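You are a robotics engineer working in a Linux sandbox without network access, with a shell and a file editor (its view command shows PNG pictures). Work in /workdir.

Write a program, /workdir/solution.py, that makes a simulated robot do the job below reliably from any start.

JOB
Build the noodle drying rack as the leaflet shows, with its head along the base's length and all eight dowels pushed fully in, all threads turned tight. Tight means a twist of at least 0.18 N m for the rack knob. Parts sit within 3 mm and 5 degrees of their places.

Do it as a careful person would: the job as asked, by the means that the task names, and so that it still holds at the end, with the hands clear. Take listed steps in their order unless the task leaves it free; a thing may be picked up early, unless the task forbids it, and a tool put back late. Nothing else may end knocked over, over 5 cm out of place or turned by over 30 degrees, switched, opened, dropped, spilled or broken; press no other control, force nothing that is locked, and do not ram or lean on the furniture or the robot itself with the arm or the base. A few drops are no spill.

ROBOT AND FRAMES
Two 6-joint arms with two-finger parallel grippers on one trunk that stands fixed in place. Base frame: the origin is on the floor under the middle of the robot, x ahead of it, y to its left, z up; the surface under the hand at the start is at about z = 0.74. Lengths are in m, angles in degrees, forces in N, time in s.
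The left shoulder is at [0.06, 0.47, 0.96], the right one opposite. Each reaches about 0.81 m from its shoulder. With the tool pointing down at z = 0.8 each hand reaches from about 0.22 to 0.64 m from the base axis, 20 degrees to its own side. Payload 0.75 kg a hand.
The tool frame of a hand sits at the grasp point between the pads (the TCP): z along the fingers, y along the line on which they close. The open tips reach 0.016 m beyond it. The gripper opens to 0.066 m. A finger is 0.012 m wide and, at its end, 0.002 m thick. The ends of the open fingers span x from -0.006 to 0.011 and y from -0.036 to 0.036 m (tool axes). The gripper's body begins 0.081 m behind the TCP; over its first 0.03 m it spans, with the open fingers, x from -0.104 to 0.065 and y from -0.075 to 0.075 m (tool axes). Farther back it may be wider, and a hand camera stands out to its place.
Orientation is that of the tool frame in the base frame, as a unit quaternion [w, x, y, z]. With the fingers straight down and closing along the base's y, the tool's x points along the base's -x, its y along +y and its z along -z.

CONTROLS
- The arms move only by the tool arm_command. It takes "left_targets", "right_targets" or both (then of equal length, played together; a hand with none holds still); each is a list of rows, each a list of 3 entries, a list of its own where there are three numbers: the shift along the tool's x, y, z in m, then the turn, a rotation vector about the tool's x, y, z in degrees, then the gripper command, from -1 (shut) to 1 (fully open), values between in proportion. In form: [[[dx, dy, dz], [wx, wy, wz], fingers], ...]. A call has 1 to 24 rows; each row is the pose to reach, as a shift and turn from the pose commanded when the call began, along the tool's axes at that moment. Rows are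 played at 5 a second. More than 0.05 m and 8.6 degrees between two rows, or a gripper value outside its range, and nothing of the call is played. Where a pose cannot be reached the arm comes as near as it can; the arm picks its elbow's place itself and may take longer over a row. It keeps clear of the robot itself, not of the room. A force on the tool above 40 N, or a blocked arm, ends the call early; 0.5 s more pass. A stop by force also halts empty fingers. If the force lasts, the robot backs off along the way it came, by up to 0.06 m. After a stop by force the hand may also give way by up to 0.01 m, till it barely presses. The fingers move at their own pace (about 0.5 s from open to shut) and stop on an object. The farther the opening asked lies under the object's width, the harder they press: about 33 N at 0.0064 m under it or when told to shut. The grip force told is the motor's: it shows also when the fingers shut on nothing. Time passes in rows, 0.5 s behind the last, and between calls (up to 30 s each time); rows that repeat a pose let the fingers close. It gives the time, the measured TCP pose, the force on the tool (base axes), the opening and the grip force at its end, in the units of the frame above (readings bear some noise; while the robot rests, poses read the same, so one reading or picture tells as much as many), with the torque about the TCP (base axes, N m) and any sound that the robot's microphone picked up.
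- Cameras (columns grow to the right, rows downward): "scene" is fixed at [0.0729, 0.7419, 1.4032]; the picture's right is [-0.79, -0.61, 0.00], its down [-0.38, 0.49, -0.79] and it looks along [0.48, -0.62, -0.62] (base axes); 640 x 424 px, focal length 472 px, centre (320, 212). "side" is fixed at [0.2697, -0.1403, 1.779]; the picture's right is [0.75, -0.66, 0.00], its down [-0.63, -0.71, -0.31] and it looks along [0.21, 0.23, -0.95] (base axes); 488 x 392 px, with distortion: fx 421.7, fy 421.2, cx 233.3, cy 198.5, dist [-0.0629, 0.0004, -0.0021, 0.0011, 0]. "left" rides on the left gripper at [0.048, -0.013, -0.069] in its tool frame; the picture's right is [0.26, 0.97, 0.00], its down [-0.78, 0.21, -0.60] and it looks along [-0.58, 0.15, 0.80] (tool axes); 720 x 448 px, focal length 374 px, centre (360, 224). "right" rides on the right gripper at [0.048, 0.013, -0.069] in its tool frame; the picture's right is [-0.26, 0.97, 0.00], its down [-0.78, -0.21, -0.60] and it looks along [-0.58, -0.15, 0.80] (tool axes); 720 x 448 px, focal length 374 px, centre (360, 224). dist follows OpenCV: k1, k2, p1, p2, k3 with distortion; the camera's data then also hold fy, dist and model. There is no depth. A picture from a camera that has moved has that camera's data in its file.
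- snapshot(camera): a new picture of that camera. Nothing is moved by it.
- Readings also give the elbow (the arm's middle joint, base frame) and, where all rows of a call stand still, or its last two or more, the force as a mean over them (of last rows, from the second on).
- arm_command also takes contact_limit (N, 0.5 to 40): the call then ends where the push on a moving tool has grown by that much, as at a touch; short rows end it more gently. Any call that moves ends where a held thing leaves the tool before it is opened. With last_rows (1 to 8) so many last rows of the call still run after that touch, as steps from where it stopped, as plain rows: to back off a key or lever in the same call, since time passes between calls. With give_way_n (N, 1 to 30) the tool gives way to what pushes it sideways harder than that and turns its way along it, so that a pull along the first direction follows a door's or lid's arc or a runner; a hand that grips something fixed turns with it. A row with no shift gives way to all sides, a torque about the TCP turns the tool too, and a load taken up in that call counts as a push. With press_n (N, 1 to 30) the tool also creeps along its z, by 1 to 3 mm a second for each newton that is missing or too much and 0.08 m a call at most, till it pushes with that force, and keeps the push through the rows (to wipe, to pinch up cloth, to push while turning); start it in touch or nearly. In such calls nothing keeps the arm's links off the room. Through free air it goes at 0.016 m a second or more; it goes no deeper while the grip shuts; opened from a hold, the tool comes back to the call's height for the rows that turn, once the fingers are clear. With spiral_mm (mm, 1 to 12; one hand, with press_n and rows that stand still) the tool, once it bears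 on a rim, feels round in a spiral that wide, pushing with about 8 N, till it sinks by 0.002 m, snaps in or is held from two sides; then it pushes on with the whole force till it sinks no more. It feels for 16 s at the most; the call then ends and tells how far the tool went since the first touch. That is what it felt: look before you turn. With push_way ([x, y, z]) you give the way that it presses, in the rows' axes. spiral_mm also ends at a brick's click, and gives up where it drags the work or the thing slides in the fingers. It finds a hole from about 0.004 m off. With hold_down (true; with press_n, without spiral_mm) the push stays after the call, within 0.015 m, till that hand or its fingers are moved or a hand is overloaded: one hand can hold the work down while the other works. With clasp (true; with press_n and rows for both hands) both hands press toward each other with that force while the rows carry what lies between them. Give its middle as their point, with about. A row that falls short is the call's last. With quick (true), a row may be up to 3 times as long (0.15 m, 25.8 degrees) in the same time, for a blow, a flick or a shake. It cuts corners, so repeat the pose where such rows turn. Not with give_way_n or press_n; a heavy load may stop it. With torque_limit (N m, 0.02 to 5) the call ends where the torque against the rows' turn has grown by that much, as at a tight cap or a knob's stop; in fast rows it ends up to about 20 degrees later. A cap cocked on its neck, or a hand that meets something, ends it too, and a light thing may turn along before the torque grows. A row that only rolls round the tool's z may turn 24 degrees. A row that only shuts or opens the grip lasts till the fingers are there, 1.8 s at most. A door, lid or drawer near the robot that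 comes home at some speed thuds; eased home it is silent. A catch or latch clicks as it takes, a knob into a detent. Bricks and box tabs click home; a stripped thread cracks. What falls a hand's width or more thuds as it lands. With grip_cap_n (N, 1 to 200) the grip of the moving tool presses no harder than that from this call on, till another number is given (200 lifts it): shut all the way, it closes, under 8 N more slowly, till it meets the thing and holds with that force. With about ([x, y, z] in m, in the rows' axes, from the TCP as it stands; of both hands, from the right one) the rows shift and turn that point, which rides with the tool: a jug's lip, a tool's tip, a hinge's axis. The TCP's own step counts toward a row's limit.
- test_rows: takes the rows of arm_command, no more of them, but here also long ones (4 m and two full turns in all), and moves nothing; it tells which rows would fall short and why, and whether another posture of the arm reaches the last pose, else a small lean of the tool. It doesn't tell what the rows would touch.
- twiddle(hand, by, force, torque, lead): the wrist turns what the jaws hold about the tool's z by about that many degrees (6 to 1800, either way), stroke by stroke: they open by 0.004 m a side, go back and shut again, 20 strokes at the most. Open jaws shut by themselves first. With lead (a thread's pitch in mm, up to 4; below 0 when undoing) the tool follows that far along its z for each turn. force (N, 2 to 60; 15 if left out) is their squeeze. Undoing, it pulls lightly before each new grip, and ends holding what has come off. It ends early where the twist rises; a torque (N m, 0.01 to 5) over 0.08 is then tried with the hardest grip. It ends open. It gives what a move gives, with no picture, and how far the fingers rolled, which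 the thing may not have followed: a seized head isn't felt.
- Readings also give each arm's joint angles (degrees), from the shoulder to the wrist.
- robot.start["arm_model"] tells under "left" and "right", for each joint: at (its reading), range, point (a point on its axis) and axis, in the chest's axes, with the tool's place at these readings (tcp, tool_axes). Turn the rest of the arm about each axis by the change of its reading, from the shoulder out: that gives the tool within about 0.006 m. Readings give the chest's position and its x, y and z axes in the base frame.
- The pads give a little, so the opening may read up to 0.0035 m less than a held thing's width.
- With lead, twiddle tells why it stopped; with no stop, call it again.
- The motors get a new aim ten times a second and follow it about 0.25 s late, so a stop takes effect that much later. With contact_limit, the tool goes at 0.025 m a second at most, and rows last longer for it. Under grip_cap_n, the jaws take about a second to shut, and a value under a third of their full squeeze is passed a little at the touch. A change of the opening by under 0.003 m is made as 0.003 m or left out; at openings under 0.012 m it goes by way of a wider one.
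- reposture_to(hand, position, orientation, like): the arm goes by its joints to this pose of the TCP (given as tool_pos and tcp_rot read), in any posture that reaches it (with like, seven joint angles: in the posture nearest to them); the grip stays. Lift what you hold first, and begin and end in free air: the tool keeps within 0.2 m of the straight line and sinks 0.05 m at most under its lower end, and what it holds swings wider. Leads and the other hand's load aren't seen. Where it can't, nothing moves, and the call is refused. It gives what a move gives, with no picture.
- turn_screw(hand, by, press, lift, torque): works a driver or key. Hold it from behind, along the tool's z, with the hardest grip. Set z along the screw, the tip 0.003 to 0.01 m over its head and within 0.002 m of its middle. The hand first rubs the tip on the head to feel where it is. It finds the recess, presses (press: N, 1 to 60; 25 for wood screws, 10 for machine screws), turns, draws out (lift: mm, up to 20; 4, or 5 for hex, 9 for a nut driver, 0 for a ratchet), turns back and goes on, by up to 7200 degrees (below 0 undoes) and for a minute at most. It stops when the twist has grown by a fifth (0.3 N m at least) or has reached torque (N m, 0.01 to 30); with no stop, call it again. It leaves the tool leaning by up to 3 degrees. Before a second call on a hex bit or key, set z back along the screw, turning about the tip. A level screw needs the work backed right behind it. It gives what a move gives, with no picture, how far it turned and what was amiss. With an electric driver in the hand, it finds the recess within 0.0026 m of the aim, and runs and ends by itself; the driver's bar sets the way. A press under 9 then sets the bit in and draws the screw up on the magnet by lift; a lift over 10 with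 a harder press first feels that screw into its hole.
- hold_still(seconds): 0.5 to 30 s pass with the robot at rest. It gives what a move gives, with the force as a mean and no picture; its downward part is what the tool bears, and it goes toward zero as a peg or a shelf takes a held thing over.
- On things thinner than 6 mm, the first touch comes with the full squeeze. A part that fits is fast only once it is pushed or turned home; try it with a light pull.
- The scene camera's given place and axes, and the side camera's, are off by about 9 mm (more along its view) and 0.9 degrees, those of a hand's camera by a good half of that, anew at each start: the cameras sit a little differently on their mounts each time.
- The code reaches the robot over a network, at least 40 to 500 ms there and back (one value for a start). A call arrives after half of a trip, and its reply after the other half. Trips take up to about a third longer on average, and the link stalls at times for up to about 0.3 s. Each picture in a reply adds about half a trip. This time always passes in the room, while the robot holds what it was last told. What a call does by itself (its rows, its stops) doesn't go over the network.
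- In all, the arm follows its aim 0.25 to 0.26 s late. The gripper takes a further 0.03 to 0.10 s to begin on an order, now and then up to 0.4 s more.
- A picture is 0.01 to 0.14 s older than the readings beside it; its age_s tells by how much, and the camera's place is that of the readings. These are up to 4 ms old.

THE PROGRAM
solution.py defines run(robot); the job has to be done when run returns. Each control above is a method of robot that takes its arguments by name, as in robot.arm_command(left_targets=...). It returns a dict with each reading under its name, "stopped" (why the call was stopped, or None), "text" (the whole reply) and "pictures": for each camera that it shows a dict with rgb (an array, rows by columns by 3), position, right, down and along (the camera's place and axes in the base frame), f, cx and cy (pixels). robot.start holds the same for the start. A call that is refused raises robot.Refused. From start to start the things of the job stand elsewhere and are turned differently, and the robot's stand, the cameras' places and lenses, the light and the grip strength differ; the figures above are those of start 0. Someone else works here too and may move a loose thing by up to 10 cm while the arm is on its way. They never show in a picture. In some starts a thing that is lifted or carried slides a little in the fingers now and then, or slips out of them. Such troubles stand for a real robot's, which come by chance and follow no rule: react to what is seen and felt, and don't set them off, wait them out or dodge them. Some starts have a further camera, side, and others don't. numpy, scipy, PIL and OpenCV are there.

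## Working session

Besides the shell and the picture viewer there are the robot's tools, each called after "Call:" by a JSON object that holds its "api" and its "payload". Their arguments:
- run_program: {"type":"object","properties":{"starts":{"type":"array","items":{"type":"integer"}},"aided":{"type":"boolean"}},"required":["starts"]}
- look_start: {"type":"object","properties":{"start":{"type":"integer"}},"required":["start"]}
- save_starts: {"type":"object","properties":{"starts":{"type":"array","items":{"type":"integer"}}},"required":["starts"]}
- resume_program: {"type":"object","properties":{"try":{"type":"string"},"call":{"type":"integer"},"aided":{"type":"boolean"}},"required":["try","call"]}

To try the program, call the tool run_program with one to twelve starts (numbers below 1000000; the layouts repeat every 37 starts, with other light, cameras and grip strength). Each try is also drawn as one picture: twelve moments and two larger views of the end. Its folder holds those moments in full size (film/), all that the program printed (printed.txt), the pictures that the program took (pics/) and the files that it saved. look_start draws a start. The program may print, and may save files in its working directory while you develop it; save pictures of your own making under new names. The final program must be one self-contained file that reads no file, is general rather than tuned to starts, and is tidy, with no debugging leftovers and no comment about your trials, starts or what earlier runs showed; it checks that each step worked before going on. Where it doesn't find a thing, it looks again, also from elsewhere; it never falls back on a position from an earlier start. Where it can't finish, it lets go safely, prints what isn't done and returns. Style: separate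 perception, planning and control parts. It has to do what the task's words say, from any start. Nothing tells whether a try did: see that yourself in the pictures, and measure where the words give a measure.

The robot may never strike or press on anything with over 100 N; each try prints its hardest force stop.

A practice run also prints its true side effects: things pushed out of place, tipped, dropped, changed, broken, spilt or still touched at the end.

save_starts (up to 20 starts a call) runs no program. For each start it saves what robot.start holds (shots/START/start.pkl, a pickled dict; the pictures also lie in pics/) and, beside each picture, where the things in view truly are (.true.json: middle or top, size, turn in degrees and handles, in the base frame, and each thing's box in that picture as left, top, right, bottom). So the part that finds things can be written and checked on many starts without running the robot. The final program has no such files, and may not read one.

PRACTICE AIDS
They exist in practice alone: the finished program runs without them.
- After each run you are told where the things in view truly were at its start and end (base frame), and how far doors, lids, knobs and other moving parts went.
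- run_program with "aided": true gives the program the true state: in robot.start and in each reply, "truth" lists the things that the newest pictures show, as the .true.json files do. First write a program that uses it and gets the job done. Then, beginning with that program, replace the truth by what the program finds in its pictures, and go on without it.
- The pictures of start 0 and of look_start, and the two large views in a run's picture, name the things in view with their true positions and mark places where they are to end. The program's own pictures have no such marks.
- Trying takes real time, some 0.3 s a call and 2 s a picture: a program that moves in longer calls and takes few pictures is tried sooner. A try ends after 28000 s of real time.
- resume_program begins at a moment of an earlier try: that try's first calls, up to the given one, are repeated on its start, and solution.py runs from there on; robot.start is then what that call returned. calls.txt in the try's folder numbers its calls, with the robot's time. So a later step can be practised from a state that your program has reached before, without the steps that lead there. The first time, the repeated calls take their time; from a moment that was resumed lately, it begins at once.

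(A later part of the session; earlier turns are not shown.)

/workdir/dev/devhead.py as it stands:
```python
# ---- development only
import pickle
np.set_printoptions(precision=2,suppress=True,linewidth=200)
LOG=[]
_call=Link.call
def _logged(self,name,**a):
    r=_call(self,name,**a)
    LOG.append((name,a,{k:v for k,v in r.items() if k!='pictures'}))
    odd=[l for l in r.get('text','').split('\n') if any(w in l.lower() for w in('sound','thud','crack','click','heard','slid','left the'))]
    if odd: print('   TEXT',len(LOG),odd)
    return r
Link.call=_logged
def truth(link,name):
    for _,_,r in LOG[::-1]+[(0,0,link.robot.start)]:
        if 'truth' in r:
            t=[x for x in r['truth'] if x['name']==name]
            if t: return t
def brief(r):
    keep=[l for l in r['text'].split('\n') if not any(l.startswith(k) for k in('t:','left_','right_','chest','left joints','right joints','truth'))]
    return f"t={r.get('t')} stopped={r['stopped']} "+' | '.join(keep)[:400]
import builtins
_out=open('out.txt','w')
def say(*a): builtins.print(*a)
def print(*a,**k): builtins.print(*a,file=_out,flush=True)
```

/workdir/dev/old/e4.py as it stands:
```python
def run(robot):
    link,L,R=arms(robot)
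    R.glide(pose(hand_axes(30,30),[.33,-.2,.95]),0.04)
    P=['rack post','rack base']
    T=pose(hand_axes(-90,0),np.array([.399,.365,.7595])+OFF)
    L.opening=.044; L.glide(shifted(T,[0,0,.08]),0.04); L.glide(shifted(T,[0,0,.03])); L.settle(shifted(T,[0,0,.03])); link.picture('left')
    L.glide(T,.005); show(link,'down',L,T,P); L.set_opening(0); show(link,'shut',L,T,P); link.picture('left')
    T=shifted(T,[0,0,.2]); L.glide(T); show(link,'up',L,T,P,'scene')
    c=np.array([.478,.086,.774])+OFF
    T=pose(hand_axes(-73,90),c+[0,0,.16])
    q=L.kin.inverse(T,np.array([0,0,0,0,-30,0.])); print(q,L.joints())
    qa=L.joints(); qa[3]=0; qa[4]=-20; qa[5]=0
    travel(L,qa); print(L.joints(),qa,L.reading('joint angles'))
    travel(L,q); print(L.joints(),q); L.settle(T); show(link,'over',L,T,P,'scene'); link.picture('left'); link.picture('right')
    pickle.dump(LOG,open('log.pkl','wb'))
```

```bash
cd /workdir/dev; ls; wc -l src/*.py; cat b.sh; cat cfg.txt; cat e3.py; cat e4.py | head -50
```

```text
b.sh
cfg.txt
devhead.py
dl.py
dv.py
e1.py
e2.py
e3.py
e4.py
ed.py
fronts.pkl
layouts.pkl
lib0.py
mk.py
models0.py
mont.py
o1.txt
o2.txt
off.py
old
rp.py
src
sub.py
t1.py
t10.py
t11.py
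t12.py
t13.py
t14.py
t15.py
t16.py
t17.py
t2.py
t20.py
t21.py
t22.py
t23.py
t24.py
t25.py
t26.py
t27.py
t28.py
t29.py
t3.py
t30.py
t4.py
t5.py
t6.py
t7.py
t8.py
t9.py
vis0.py
x0.pkl
   145 src/a_geometry.py
   342 src/b_models.py
   274 src/c_vision.py
   211 src/d_survey.py
   516 src/e_planning.py
   274 src/f_control.py
   485 src/g_job.py
  2247 total
cd /workdir/dev; cat src/*.py devhead.py $1 > ../solution.py
dict(resume='/workdir/runs/033_start21/state_8.pkl',last=8)
import os,sys,time,traceback
CFG=eval(open('/workdir/dev/cfg.txt').read())
SH={x.name:x for x in World.COUNTS}; TN={'base':'rack base','post':'rack post','head':'rack head','knob':'rack knob'}
CALL0=[0]; MEAS=[]
def n(): return CALL0[0]+len(LOG)
def wstate(W): return [(t.name,t.T,t.local,t.holder and t.holder.side,t in W.fitted and 1+W.fitted.index(t),t in W.lost) for t in W.things]
def tr(thing):
    r=LOG[-1][2].get('truth',[]) if LOG else []
    for _,_,r in LOG[::-1][:6]:
        c=[x for x in r.get('truth',[]) if x['name']==TN.get(thing.name,thing.name)]
        if c:
            x=min(c,key=lambda x:norm(np.array(x['centre'])-thing.T[:3,3]))
            if norm(np.array(x['centre'])-thing.T[:3,3])<.025: return np.array(x['centre'])
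_view=Camera.view
def view(self):
    v=_view(self); v.n=n(); v.tag=f'{n():04d}_{self.arm.side}'
    pickle.dump((cv2.imencode('.png',np.clip(v.rgb,0,255).astype(np.uint8))[1],v.f,v.centre,v.motors,self.arm.gap(),self.arm.side),open(f'view_{v.n}.pkl','wb')); return v
Camera.view=view
_measure=measure
def measure(world,views,things,hands=()):
    B=_measure(world,views,things,hands)
    pickle.dump((wstate(world),[(v.n,v.T) for v in views],[world.things.index(t) for t in things],[T for _,T in hands],{a.side:(a.offsets,a.mount,a.gap(),a.tool()) for a in world.arms}),open(f'meas_{n()}.pkl','wb'))
    out=[]
    for t,b in list(zip(things,B))[:2]:
        d=difference(b.T,t.T); out.append(f'{t.name} {b.matched}/{b.shown}x{sum(b.crosswise)}/{len(b.crosswise)} d={(d[:3]*1000).round(1)} {norm(d[3:]):.1f}deg')
    if len(things)==2 and tr(things[0]) is not None and tr(things[1]) is not None: out.append(f'relerr {(1000*(B[1].T[:3,3]-B[0].T[:3,3]-tr(things[1])+tr(things[0]))).round(1)}')
    print(f'   [{n()}] measure',*out); return B
_command=command
def command(aims,**o):
    try: _command(aims,**o)
    except Stopped as e: print(f'   [{n()}] STOP',e); raise
def wrapm(cls,name,fmt):
    f=getattr(cls,name)
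    def g(*a,**k):
        n0=n(); r=f(*a,**k); print(f'   [{n0}-{n()}] {name}',fmt(r,*a)); return r
    setattr(cls,name,g)
wrapm(Job,'take',lambda r,j,g:f'{g.thing.name} {g.arm.side} cost {g.cost:.1f} gap {g.arm.gap()}')
wrapm(Job,'advance',lambda r,j,p,s,short,*k:f'want {short*1000:.0f} got {np.array(s.offset(p.T))*1000}')
wrapm(Job,'inspect',lambda r,*a:r and np.array(r)*1000)
wrapm(Job,'set_aside',lambda r,j,t,*a:f'{t.name} {t.T[:3,3]}')
wrapm(Job,'slide',lambda r,j,g,w:f'{g.arm.side} {w[-1,:2,3]} {yaw_of(w[-1]):.0f} -> {j.world.one(BASE).T[:2,3]} {yaw_of(j.world.one(BASE).T):.0f}')
wrapm(Job,'present',lambda r,j,p,s,l:np.array(s.offset(p.T))*1000)
wrapm(Job,'check_dowel',lambda r,j,a,s:f'{r} {s.offset(s.part.T)[0]*1000:.1f}')
_fm=find_missing
def find_missing(world,views):
    _fm(world,views); print(f'   [{n()}] find_missing: still',{s.name:world.missing(s) for s in world.COUNTS if world.missing(s)})
    pickle.dump((wstate(world),[(v.n,v.T) for v in views],[],[],{a.side:(a.offsets,a.mount,a.gap(),a.tool()) for a in world.arms}),open(f'find_{n()}.pkl','wb'))
_drag=drag
def drag(arm,tools):
    _drag(arm,tools); r=arm.link.call('snapshot',camera='scene'); print('   drag end',arm.short_of(tools[-1])*1000,[(x['name'],x['centre'],x['yaw'],x['tilt']) for x in r.get('truth',[]) if x['name'] in('rack base','rack post')])
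_wig=wiggle
def wiggle(arm,r):
    z=arm.tool()[2,3]; _wig(arm,r); print(f'      wiggle {r} sank {1000*(z-arm.tool()[2,3]):.1f}')
_press=press_between
def press_between(a,b,way,*k):
    global command
    seq=[]; worst=np.zeros(3); c=command; T=[a.tool(),b.tool()]; R=np.array([way,np.cross(EZ,way),EZ])
    def cc(aims,**o):
        c(aims,**o)
        D=[R@difference(x.tool(),t)[:3]*1000 for x,t in zip((a,b),T)]; L=sys._getframe(1).f_locals; seq.append(f"{L['force']:.0f}:{D[0][0]-D[1][0]:.1f}"); worst[:]=np.maximum(worst,[norm(D[0][1:]),norm(D[1][1:]),abs(D[1][0])])
    command=cc
    try: _press(a,b,way,*k)
    finally: command=c
    print(f'   [{n()}] press {k[0]*1000:.1f} |',*seq,'| drift',worst.round(1))
_roll=Arm.roll
def roll(self,angle,**o):
    try: _roll(self,angle,**o)
    finally:
        if angle!=-150 and abs(self.rolled()-140)>1: print(f'      roll {angle:.1f} at {self.rolled():.1f} gap {self.gap()}',LOG[-1][2].get(self.side+'_ft_torque'))
Arm.roll=roll
_cal=calibrate
def calibrate(arms,S):
    r=_cal(arms,S); print('   calibrate',len(S),np.percentile(r,[50,90,100])); return r
def run(robot):
    first=0
    if CFG.get('resume') and robot.start['t']>0:
        st0,first,CALL0[0],arms,ws=pickle.load(open(CFG['resume'],'rb')); now=robot.start; robot.start={**now,**st0}
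    else: st0={k:robot.start[k] for k in('arm_model','chest position')}
    J=Job(robot); W=J.world; A={a.side:a for a in J.arms}
    if first:
        for a,x in zip(J.arms,arms): a.offsets,a.mount,a.aim,a.trim,a.opening,J.cameras[a].casts,J.overviews[a]=x
        for name,T,local,h,fitted,lost in ws:
            t=Thing(SH[name],local); t.holder=A.get(h); W.things.append(t); W.fitted+=[t]*(fitted>0); t.k=fitted; W.lost+=[t]*lost
        W.fitted.sort(key=lambda t:t.k)
    if first>7:
        global plan_dowels
        _pd=plan_dowels; h=W.one(HEAD); side='left' if (inv(h.T)@[t for t in W.fitted if t.shape is DOWEL][0].T)[1,3]>0 else 'right'
        plan_dowels=lambda w,seats:(side not in seats[0].sides,None) if len(seats)==8 else _pd(w,seats)
    steps=J.steps; t0=time.time()
    def logged():
        for i,(name,step) in enumerate(steps()):
            if i<first: continue
            pickle.dump((st0,i,n(),[(a.offsets,a.mount,a.aim,a.trim,a.opening,J.cameras[a].casts,J.overviews[a]) for a in J.arms],wstate(W)),open(f'state_{i}.pkl','wb'))
            if i>CFG.get('last',99): return
            print(f'== {i} {name} call {n()} t={J.arms[0].link.readings["t"]} real {time.time()-t0:.0f}')
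            yield name,step
    J.steps=logged
    try: J.run()
    except Exception: print(traceback.format_exc()); say('CRASH')
    pickle.dump((st0,LOG),open('log.pkl','wb'))
    say(f'calls {n()} real {time.time()-t0:.0f}',*[l.strip()[:90]+' |' for l in open('out.txt') if l[0] not in ' ='][-8:])
def snap(J,tag):
    r=J.arms[0].link.call('snapshot',camera='scene'); T=r.get('truth',[])
    h=[x for x in T if x['name']=='rack head']; D=[x for x in T if x['name']=='dowel' and x['centre'][2]>.9]
    print('  SNAP',tag,[(x['centre'],x['yaw'],x['tilt']) for x in h+D+[x for x in T if x['name']=='rack base']],[round(1000*float((np.array(x['centre'])-h[0]['centre'])@spin(2,h[0]['yaw'])@EX),1) for x in D] if h else '')
def press_to(pusher,backer,way,forces,J):
    arms, signs = (pusher, backer), (1, -1)
    starts = [arm.tool() for arm in arms]
    steering, balance, closed = np.zeros((2, 6)), 0.0, 0.0
    def aims(share):
        goals = [arm.solve(T) for arm, T in zip(arms, (shifted(starts[0], closed * way), starts[1]))]
        ahead = np.clip(20 * (pusher.solve(shifted(pusher.tool(), 0.002 * way)) - pusher.joints()), -1, 1)
        return [arm.aim_for(q, share * ahead * (sign > 0), share * (sign * force - balance) * way) + share * steer for arm, q, sign, steer in zip(arms, goals, signs, steering)]
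    for force in forces:
        shorts = np.array([difference(start, arm.tool()) for arm, start in zip(arms, starts)])
        along = shorts[:, :3] @ way
        gained, closed = along[1] - along[0] - closed, along[1] - along[0]
        if closed>.025: break
        balance -= 200 * (along[1] + gained / 2)
        shorts[:, :3] -= np.outer(along, way)
        steering += [0.5 * np.linalg.lstsq(arm.kin.jacobian(arm.joints()).T, short, 1e-6)[0] for arm, short in zip(arms, shorts)]
        steering = np.clip(steering, -1.5, 1.5)
        command({arm: [(arm.aim + aim) / 2, aim, aim] for arm, aim in zip(arms, aims(1))})
        snap(J,f'{force} closed {closed*1000:.1f} F {np.array(pusher.reading("contact_force"))@way:.0f}')
    command(dict(zip(arms, zip(*[aims(share) for share in (0.8, 0.6, 0.4, 0.2, 0, 0)]))))
def exp(self,seat,later):
    W=self.world; Lf=W.one(LEAFLET).T
    for arm,y in zip(self.arms*2,(.1,-.1,0.03,-.16)):
        try:
            self.park(W.other(arm)); c=apply(Lf,(.04,y,.08))
            q,_=plan_close_view(arm,W,c,[],[Lf[:3,1],Lf[:3,:3]@unit((.5,0,1))]*3,.13); self.travel(arm,q); v=self.cameras[arm].view(); cv2.imwrite(f'leaf_{y}.png',np.clip(v.rgb,0,255).astype(np.uint8)[...,::-1])
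        except Trouble as e: print(e)
    self.park_all()
    dowel=[t for t in W.fitted if t.shape is DOWEL][0]; head=W.one(HEAD); L=inv(head.T)@dowel.T
    seat=dowel_seat(head,int(np.sign(L[1,3])),min(HOLES_ALONG_HEAD,key=lambda a:abs(a-L[0,3]))); seat.part=dowel
    arm=next(a for a in self.arms if a.side in seat.sides); backer=W.other(arm)
    self.back_up(backer,seat)
    R=hand_axes(0,20); tool=seat.place()@pose(p=(-.082,0,-.003))@pose(R,-R@(-.0075,0,.004))
    self.go(arm,backed(shifted(tool,-.02*seat.way),.05)); arm.set_opening(0); arm.settle(shifted(tool,-.02*seat.way),.001); arm.settle(shifted(tool,-.004*seat.way),.001); snap(self,'ready')
    cv2.imwrite('ready.png',arm.picture()['rgb'][...,::-1])
    try: press_to(arm,backer,seat.way,[3,3,3,6,6,9,12,15,18,21,24,27,30,33,36,39,39],self)
    except Trouble as e: print(e)
    arm.relax(); backer.relax()
    arm.glide(shifted(tool,-.02*seat.way),.005); backer.glide(shifted(backer.tool(), 0.015 * seat.way + 0.04 * EZ), 0.01); snap(self,'let go')
    raise RuntimeError('end')
Job.fit_dowel=exp
```

```bash
cd /workdir/dev; cat src/a_geometry.py src/b_models.py
```

```text
"""Builds the noodle drying rack: post into base, head onto post, knob, eight dowels.

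Lengths are in metres and angles in degrees; a pose is a 4 x 4 matrix in the robot's base frame.
The parts of the program: geometry, models, perception, planning, control and the job itself.
"""
from collections import namedtuple
from contextlib import suppress
from copy import copy
from itertools import product

import cv2
import numpy as np
from scipy.optimize import least_squares, linear_sum_assignment
from scipy.sparse.csgraph import dijkstra
from scipy.spatial import ConvexHull
from scipy.spatial.transform import Rotation

# ================================================================================ geometry

EX, EY, EZ = np.eye(3)
TABLE_Z = 0.74


class Trouble(Exception):
    """A step did not work out."""


class NoPlan(Trouble):
    """The arms cannot do what is asked with the things as they lie."""


def norm(v):
    return np.linalg.norm(v, axis=-1)


def unit(v):
    v = np.asarray(v, float)
    return v / np.maximum(norm(v), 1e-12)[..., None]


def dot(a, b):
    return (a * b).sum(-1)


def wrap(angle, period=360.0):
    return (angle + period / 2) % period - period / 2


def grid(*axes):
    """All combinations of the values, one flat array for each axis."""
    return [a.ravel() for a in np.meshgrid(*axes, indexing='ij')]


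def rot(vector):
    return Rotation.from_rotvec(np.array(vector, float), degrees=True).as_matrix()


def rotvec(matrix):
    return Rotation.from_matrix(np.array(matrix)).as_rotvec(degrees=True)


def spin(axis, degrees):
    """Rotation matrices about a coordinate axis (0, 1 or 2)."""
    c, s = np.cos(np.radians(degrees)), np.sin(np.radians(degrees))
    i, j = (axis + 1) % 3, (axis + 2) % 3
    R = np.zeros(np.shape(c) + (3, 3))
    R[..., axis, axis] = 1
    R[..., i, i], R[..., i, j], R[..., j, i], R[..., j, j] = c, -s, s, c
    return R


def pose(R=np.eye(3), p=(0, 0, 0)):
    R, p = np.asarray(R, float), np.asarray(p, float)
    T = np.zeros(np.broadcast_shapes(R.shape[:-2], p.shape[:-1]) + (4, 4))
    T[..., :3, :3], T[..., :3, 3], T[..., 3, 3] = R, p, 1
    return T


inv = np.linalg.inv


def apply(T, points):
    points = np.asarray(points, float)
    if points.ndim == 1:
        return T[..., :3, :3] @ points + T[..., :3, 3]
    return points @ np.swapaxes(T[..., :3, :3], -1, -2) + T[..., None, :3, 3]


def shifted(T, by):
    return pose(T[..., :3, :3], T[..., :3, 3] + by)


def backed(tool, by):
    """A tool pose drawn back along the fingers."""
    return shifted(tool, -by * tool[..., :3, 2])


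def nudged(T, x):
    """T shifted by x[:3] and turned about its own origin by x[3:], in its parent's axes."""
    return pose(rot(x[..., 3:]) @ T[..., :3, :3], T[..., :3, 3] + x[..., :3])


def difference(T, T0):
    """The x for which nudged(T0, x) is T."""
    turn = rotvec(T[..., :3, :3] @ np.swapaxes(T0[..., :3, :3], -1, -2))
    return np.concatenate([T[..., :3, 3] - T0[..., :3, 3], turn], -1)


def turns(axis, degrees):
    return pose(spin(axis, np.array(degrees, float)))


def nearest_turn(T, alike, reference):
    """Of the poses that look the same as T, the one that is turned most nearly like the reference."""
    return (T @ alike)[norm(difference(T @ alike, reference)[:, 3:]).argmin()]


def straightened(T):
    """T turned so that the axis that is nearest to upright stands upright."""
    up = T[:3, np.abs(T[2, :3]).argmax()]
    return nudged(T, np.r_[0, 0, 0, np.degrees(np.cross(up * np.sign(up[2]), EZ))])


def level(x, y, z, yaw):
    return pose(spin(2, yaw), np.stack(np.broadcast_arrays(x, y, z), -1))


def bearing(v):
    return np.degrees(np.arctan2(v[..., 1], v[..., 0]))


def yaw_of(T):
    return bearing(T[..., :3, 0])


def angle_between(a, b):
    return np.degrees(np.arccos(np.clip(dot(unit(a), unit(b)), -1, 1)))


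def hand_axes(heading, tilt, lean=0.0):
    """Tool axes with the camera facing `heading`, the fingers raised by `tilt` from straight
    down toward that heading, and the whole leant about the level line of the heading."""
    return spin(2, heading) @ spin(0, lean) @ spin(1, -np.asarray(tilt)) @ np.diag([-1.0, 1.0, -1.0])


# ================================================================================ models

PINE, WALNUT, RED, DARK, OTHER = range(5)
CORNER, TUBE, MOUTH = range(3)
SIGNS = np.array(list(product((-1, 1), repeat=3)))


def ring(axis, count):
    """Unit vectors around a coordinate axis."""
    return spin(np.abs(axis).argmax(), np.arange(count) * 360 / count) @ np.roll(np.abs(axis), 1)


class Shape:
    """A rigid thing: convex solids, and sample points on the edges that a camera can find.
    An edge sample holds its place, its direction, the normals of its two faces, the radius of
    its rounding, its kind and its material."""

    def __init__(self, name, spacing=0.004, tolerance=0.0005):
        self.name, self.spacing, self.tolerance = name, spacing, tolerance
        self.solids, self.boxes, self.edges = [], [], np.zeros((0, 15))

    def solid(self, corners, material):
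        corners = np.asarray(corners, float)
        self.solids.append((np.unique(ConvexHull(corners).equations.round(7), axis=0), material))
        self.boxes.append((corners.min(0), corners.max(0)))
        return self

    def add_edges(self, points, *fields):
        fields = [np.broadcast_to(field, points.shape) for field in fields]
        self.edges = np.vstack([self.edges, np.hstack([points] + fields)])

    def line(self, a, b, *fields):
        count = max(3, int(norm(b - a) / self.spacing))
        self.add_edges(a + np.outer((np.arange(count) + 0.5) / count, b - a), unit(b - a), *fields)

    def box(self, centre, size, material, rounding=0.0, hidden=()):
        """`hidden` lists the faces whose edges are left out."""
        centre, half = np.array(centre, float), np.array(size) / 2
        for k, a, b in product(range(3), (-1, 1), (-1, 1)):
            along, n1, n2 = np.roll(np.eye(3), -k, 0) * [[1], [a], [b]]
            if all(max(n1 @ face, n2 @ face) < 0.5 for face in hidden):
                middle, reach = centre + (n1 + n2) * (half - rounding), along * (half - 0.0015)
                self.line(middle - reach, middle + reach, n1, n2, (rounding, CORNER, material))
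        return self.solid(centre + SIGNS * half, material)

    def rod(self, centre, axis, length, radius, material, chamfer=0.0):
        """A round bar whose ends may be chamfered."""
        ends, N = np.array([-axis, axis]), ring(axis, int(18 + 1200 * radius))
        shoulders, faces = centre + ends * (length / 2 - chamfer), centre + ends * length / 2
        if material != OTHER:
            self.line(*shoulders, axis, axis, (radius, TUBE, material))
            for out, shoulder, face in zip(ends, shoulders, faces):
                slope = unit(N + out) if chamfer else out
                self.add_edges(shoulder + N * radius, np.cross(axis, N), N, slope, (0, CORNER, material))
                if chamfer:
                    self.add_edges(face + N * (radius - chamfer), np.cross(axis, N), slope, out, (0, CORNER, material))
        N = ring(axis, 12)
        return self.solid(np.vstack([*(shoulders[:, None] + radius * N), *(faces[:, None] + (radius - chamfer) * N)]),
                          material)

    def tenon(self, root, end, side, material, chamfer=0.002):
        """A square peg along x with a chamfered end."""
        out, kind, corners = np.sign(end - root) * EX, (0, CORNER, material), []
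        root, shoulder, end = root * EX, end * EX - chamfer * out, end * EX
        for n in ring(EX, 4):
            t, slope = np.cross(EX, n), unit(n + out)
            corners += [root + (n + t) * side / 2, shoulder + (n + t) * side / 2, end + (n + t) * (side / 2 - chamfer)]
            self.line(*corners[-3:-1], n, t, kind)
            self.line(corners[-2], corners[-2] - t * side, n, slope, kind)
            self.line(corners[-1], corners[-1] - t * (side - 2 * chamfer), slope, out, kind)
        return self.solid(corners, material)

    def bore(self, centre, axis, radius, material):
        N = ring(axis, 28)
        self.add_edges(centre + N * radius, np.cross(axis, N), axis, -N, (0, MOUTH, material))
        return self

    def mortise(self, centre, axis, side, material):
        for n in ring(axis, 4):
            middle, reach = centre + n * side / 2, np.cross(axis, n) * (side / 2 - 0.001)
            self.line(middle - reach, middle + reach, axis, -n, (0, MOUTH, material))
        return self

    def cast(self, origin, rays):
        """How far each ray runs till it meets the shape, and the material that it meets."""
        nearest, met = np.full(len(rays), np.inf), np.full(len(rays), -1)
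        for planes, material in self.solids:
            slope = rays @ planes[:, :3].T
            t = -(planes[:, :3] @ origin + planes[:, 3]) / np.where(slope == 0, 1e-12, slope)
            enter, leave = np.where(slope < 0, t, -np.inf).max(1), np.where(slope < 0, np.inf, t).min(1)
            hit = (0 < enter) & (enter < np.minimum(leave, nearest))
            nearest[hit], met[hit] = enter[hit], material
        return nearest, met

    def corners(self):
        return np.vstack([np.where(SIGNS > 0, high, low) for low, high in self.boxes])

    def balls(self):
        """Small spheres (x, y, z, radius) that fill the shape."""
        out = []
        for low, high in self.boxes:
            radius = (high - low).min() / 2
            axes = [np.linspace(a + radius, b - radius, int(np.ceil((b - a - 2 * radius) / 0.02 - 0.01)) + 1)
                    for a, b in zip(low, high)]
            out.append(np.column_stack(grid(*axes, [radius * 1.15])))
        return np.vstack(out)


# Each part has its origin in its middle and its length along x; as it lies on the table, z is up.
HOLES_ALONG_HEAD = (-0.088, -0.036, 0.036, 0.088)
HEAD_HALF_WIDTH, HOLE_DEPTH = 0.026, 0.0228
DOWEL_HALF, DOWEL_RADIUS = 0.08, 0.006
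DOWELS_ON_REST = pose(p=[(0, y, 0.013) for y in (-0.057, -0.019, 0.019, 0.057)])

BASE = Shape('base').box((0, 0, 0.0016), (0.2, 0.16, 0.0308), PINE).mortise(0.017 * EZ, EZ, 0.0228, PINE)
POST = Shape('post', 0.003).box((-0.008, 0, 0), (0.166, 0.03, 0.03), PINE, 0.002)
POST.tenon(-0.091, -0.117, 0.022, PINE).tenon(0.075, 0.104, 0.018, PINE)
POST.rod((0.11, 0, 0), EX, 0.014, 0.0025, OTHER)
HEAD = Shape('head').box((0, 0, 0), (0.212, 0.052, 0.03), WALNUT)
for face in (-1, 1):
    HEAD.mortise(face * 0.015 * EZ, face * EZ, 0.0184, WALNUT)
    for along in HOLES_ALONG_HEAD:
        HEAD.bore(along * EX + face * HEAD_HALF_WIDTH * EY, face * EY, 0.0061, WALNUT)
KNOB = Shape('knob', 0.002, 0.0013).rod((0, 0, 0.003), EZ, 0.02, 0.0175, RED, 0.0012)
KNOB.rod((0, 0, -0.0115), EZ, 0.003, 0.016, RED)
DOWEL = Shape('dowel').rod((0, 0, 0), EX, 2 * DOWEL_HALF, DOWEL_RADIUS, PINE, 0.0018)
REST = Shape('dowel rest').box((0, 0, -0.008), (0.12, 0.152, 0.006), WALNUT)
for face in (-1, 1):
    REST.box((face * 0.054, 0, 0.0035), (0.012, 0.152, 0.017), WALNUT, hidden=[-EZ])
LEAFLET = Shape('leaflet')
for height in np.arange(0, 0.265, 0.038):
    LEAFLET.solid(np.array([(0.5 * height, -0.21, height), (0.2, 0.21, height + 0.038)])[
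        (SIGNS > 0) * 1, range(3)], OTHER)

MIDDLE_HEIGHT = {BASE: 0.017, POST: 0.015, HEAD: 0.015, KNOB: 0.013, DOWEL: 0.006, REST: 0.011, LEAFLET: 0.0}
POST_ON_BASE = pose(spin(1, -90), (0, 0, 0.108))
HEAD_ON_POST = pose(spin(1, 90), (0.09, 0, 0))
KNOB_ON_HEAD = pose(p=(0, 0, 0.033))
THREAD_TRAVEL = 0.005
QUARTER_ROLLS, HALF_TURNS = turns(0, (0, 90, 180, 270)), turns(2, (0, 180))
ALL_TURNS, SMALL_ROLLS = turns(2, np.arange(0, 360, 20)), turns(0, (0, -9, 9, -18, 18, -27, 27))

FULL_GAP = 0.066
CAMERA_MOUNT = {'left': pose(rot([-31.161, -23.981, 72.430]), [0.0479, -0.0127, -0.0693]),
                'right': pose(rot([-25.673, -33.408, 100.795]), [0.0479, 0.0127, -0.0693])}


def finger_corners(gap, back):
    """The corners of both fingers' sections, so far back from the tips."""
    xs = (0.0088 + 0.204 * back, -0.001 - 0.363 * back)
    ys = (gap / 2 + 0.085 * back, gap / 2 + 0.002 + 0.428 * back)
    return np.array([[(x, side * y, 0.016 - back) for x in xs for y in ys] for side in (-1, 1)])


def hand_shape(gap):
    """What a hand hides from a camera."""
    hand = Shape('hand').solid((-0.02, 0, -0.14) + SIGNS * (0.085, 0.075, 0.055), DARK)
    for corners in np.hstack([finger_corners(gap, 0), finger_corners(gap, 0.097)]):
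        hand.solid(corners, DARK)
    return hand


def hand_balls(gap, side):
    """Spheres (x, y, z, radius) that cover a hand."""
    balls = [(0, 0, z, 0.04) for z in (-0.19, -0.16, -0.125)]
    balls += [(0, y, -0.102, 0.025) for y in (-0.058, -0.028, 0.028, 0.058)]
    balls += [(-0.045, 0, -0.115, 0.028), (-0.082, 0, -0.105, 0.03),
              (0.053, CAMERA_MOUNT[side][1, 3], -0.079, 0.025)]
    for back in (0.001, 0.009, 0.019, 0.031, 0.045, 0.062, 0.08):
        for corners in finger_corners(gap, back)[:, :3]:
            inward = unit(corners.mean(0) - corners)
            radius = 0.001 + 0.09 * back
            balls += [(*centre, radius) for centre in corners + inward * radius]
    return np.array(balls)


class Grip:
    """How a part may be gripped: its width between the pads, the opening for the approach and the
    turns that leave it the same. Each hold is given by the place along the part, the hand's
    heading and tilt, how far the tips reach past the part's axis, and a cost."""

    def __init__(self, width, opening, alike, holds):
        along, heading, tilt, past, self.costs = np.transpose(holds)
        R = hand_axes(heading, tilt)
        pads = (0.003, 0, 0.016) - np.outer(past, EZ)
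        self.holds = pose(R, np.outer(along, EX) - (R @ pads[..., None])[..., 0])
        self.width, self.opening, self.alike = width, opening, alike


GRIPS = {
    POST: Grip(0.03, 0.046, QUARTER_ROLLS, [
        (along, heading, tilt, 0.0105, 5 * along + heading / 180 + abs(tilt) / 75)
        for along, heading, tilt in product((0.005, 0.03), (0, 180), (0, -15, 15))]),
    HEAD: Grip(0.052, FULL_GAP, HALF_TURNS, [
        (0, 0, tilt, 0.01, (tilt - 15) ** 2 / 1500) for tilt in (-15, 0, 10, 20, 28)]),
    KNOB: Grip(0.035, 0.052, ALL_TURNS, [(0, 0, tilt, 0.007, tilt ** 2 / 3000) for tilt in (0, 15, 30, 38)]),
    DOWEL: Grip(0.012, 0.028, (HALF_TURNS[:, None] @ SMALL_ROLLS).reshape(-1, 4, 4), [
        (0.008, 0, 35, 0.0105, 0), (0.008, 0, 27, 0.0105, 0.5), (0.008, 0, 25, 0.0025, 1.5)])}
POST_AS_HANDLE = Grip(0.03, 0.056, QUARTER_ROLLS, [(-0.045, 0, -26, 0.0105, 0), (-0.03, 0, -18, 0.0105, 2)])


class Thing:
    """A shape at a pose; while an arm holds it, it rides with that arm's tool."""

    def __init__(self, shape, T):
        self.shape, self.name = shape, shape.name
        self.holder, self.local = None, T

    @property
    def T(self):
        return self.local if self.holder is None else self.holder.tool() @ self.local

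    @T.setter
    def T(self, T):
        self.local = T if self.holder is None else inv(self.holder.tool()) @ T

    def hand_over(self, holder):
        T = self.T
        self.holder = holder
        self.T = T


class Seat:
    """Where a part belongs on its parent. In the parent's frame: the part's pose, and the way it
    goes in. `depth` is how far it goes in; `alike` are the turns that fit just as well;
    `sides` are the arms that may fit it."""

    def __init__(self, name, shape, parent, local, way, depth, alike, stand_off, sides=('left', 'right')):
        self.name, self.shape, self.parent, self.local, self.local_way = name, shape, parent, local, way
        self.depth, self.alike, self.hover, self.sides = depth, alike, depth + stand_off, sides
        self.part, self.misses = None, 0

    @property
    def way(self):
        return self.parent.T[:3, :3] @ self.local_way

    def place(self, short=0.0):
        """The part's pose when it is so far short of home."""
        return self.parent.T @ shifted(self.local, -short * self.local_way)

    def aim(self, short):
        """The same, set a little aside after each miss, and each time in another direction."""
        aside = rot(137.5 * self.misses * self.local_way) @ np.roll(self.local_way, 1)
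        return shifted(self.place(short), self.parent.T[:3, :3] @ aside * 0.0013 * (self.misses > 1))

    def leading_end(self, short=0.0):
        """Where the end of the part that goes in first is then."""
        length = (self.shape.corners() @ self.local[:3, :3].T @ self.local_way).max()
        return self.place(short - length)[:3, 3]

    def offset(self, T):
        """How far a pose is short of home, and how far off the way in."""
        d = self.place()[:3, 3] - T[:3, 3]
        return d @ self.way, norm(d - (d @ self.way) * self.way)


def post_seat(base):
    return Seat('the post into the base', POST, base, POST_ON_BASE, -EZ, 0.026, QUARTER_ROLLS, 0.02)


def head_seat(post):
    return Seat('the head onto the post', HEAD, post, HEAD_ON_POST, -EX, 0.029, HALF_TURNS, 0.03)


def knob_seat(head):
    return Seat('the knob onto the stud', KNOB, head, KNOB_ON_HEAD, -EZ, 0.007, ALL_TURNS, 0.015)


def dowel_seat(head, face, along):
    middle = (along, face * (HEAD_HALF_WIDTH - HOLE_DEPTH + DOWEL_HALF), 0)
    side = 'left' if face > 0 else 'right'
    return Seat(f'dowel {HOLES_ALONG_HEAD.index(along) + 1} into the {side} side', DOWEL, head,
                pose(spin(2, -90 * face), middle), -face * EY, HOLE_DEPTH, SMALL_ROLLS, 0.022, [side])


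class World:
    """The arms and the things as last seen. Till all are found, the arms keep out of the space
    where they may be."""
    COUNTS = {BASE: 1, LEAFLET: 1, REST: 2, HEAD: 1, POST: 1, KNOB: 1, DOWEL: 8}
    LOW_THINGS, LEAFLET_ZONE = ((0.2, -1, 0), (1, 1, 0.8)), ((0.6, -0.4, 0), (1, 0.4, 1.02))

    def __init__(self, arms):
        self.arms, self.things, self.fitted, self.lost = arms, [], [], []
        self.front = None

    def missing(self, shape):
        return self.COUNTS[shape] - sum(thing not in self.lost for thing in self.all(shape))

    def keep_out(self):
        return [self.LOW_THINGS] * any(map(self.missing, self.COUNTS)) + [self.LEAFLET_ZONE] * self.missing(LEAFLET)

    def other(self, arm):
        return self.arms[1 - self.arms.index(arm)]

    def all(self, *shapes):
        return [thing for thing in self.things if thing.shape in shapes]

    def one(self, shape):
        return self.all(shape)[0]

    def loose(self, *shapes):
        return [thing for thing in self.all(*shapes) if thing not in self.fitted]

    def held(self, arm):
        return next((thing for thing in self.things if thing.holder is arm), None)

    def imagined(self, without=(), extra=()):
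        world = copy(self)
        world.things = [thing for thing in self.things if thing not in without] + list(extra)
        world.keep_out = self.keep_out
        return world

    def overhang(self, shape, poses):
        """How far a shape at each pose sticks out over the table's near edge."""
        return -apply(inv(self.front) @ poses, shape.corners())[..., 0].min(-1)

    def scenery(self, without=()):
        return [(thing.shape, thing.T) for thing in self.things if thing not in (*without, *self.lost)]

    def move(self, thing, T):
        """Gives a thing a new pose; the rack's parts go together."""
        change = T @ inv(thing.T)
        for part in self.fitted if thing in self.fitted else [thing]:
            part.T = change @ part.T

    def lose(self, thing):
        """Notes that a thing is no longer where it was."""
        if thing.holder:
            thing.hand_over(None)
            thing.T = level(*thing.T[:2, 3], TABLE_Z + MIDDLE_HEIGHT[thing.shape], yaw_of(thing.T))
        self.lost += self.fitted if thing in self.fitted else [thing]

    def place(self, shape, T):
        """Notes that a thing of this shape has been found."""
        lost = [thing for thing in self.all(shape) if thing in self.lost]
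        if not lost:
            self.things.append(Thing(shape, T))
            return
        thing = min(lost, key=lambda thing: norm(thing.T[:3, 3] - T[:3, 3]))
        self.move(thing, nearest_turn(T, HALF_TURNS, thing.T) if shape is BASE else T)
        self.lost = [other for other in self.lost if other not in (self.fitted if thing in self.fitted else [thing])]
```

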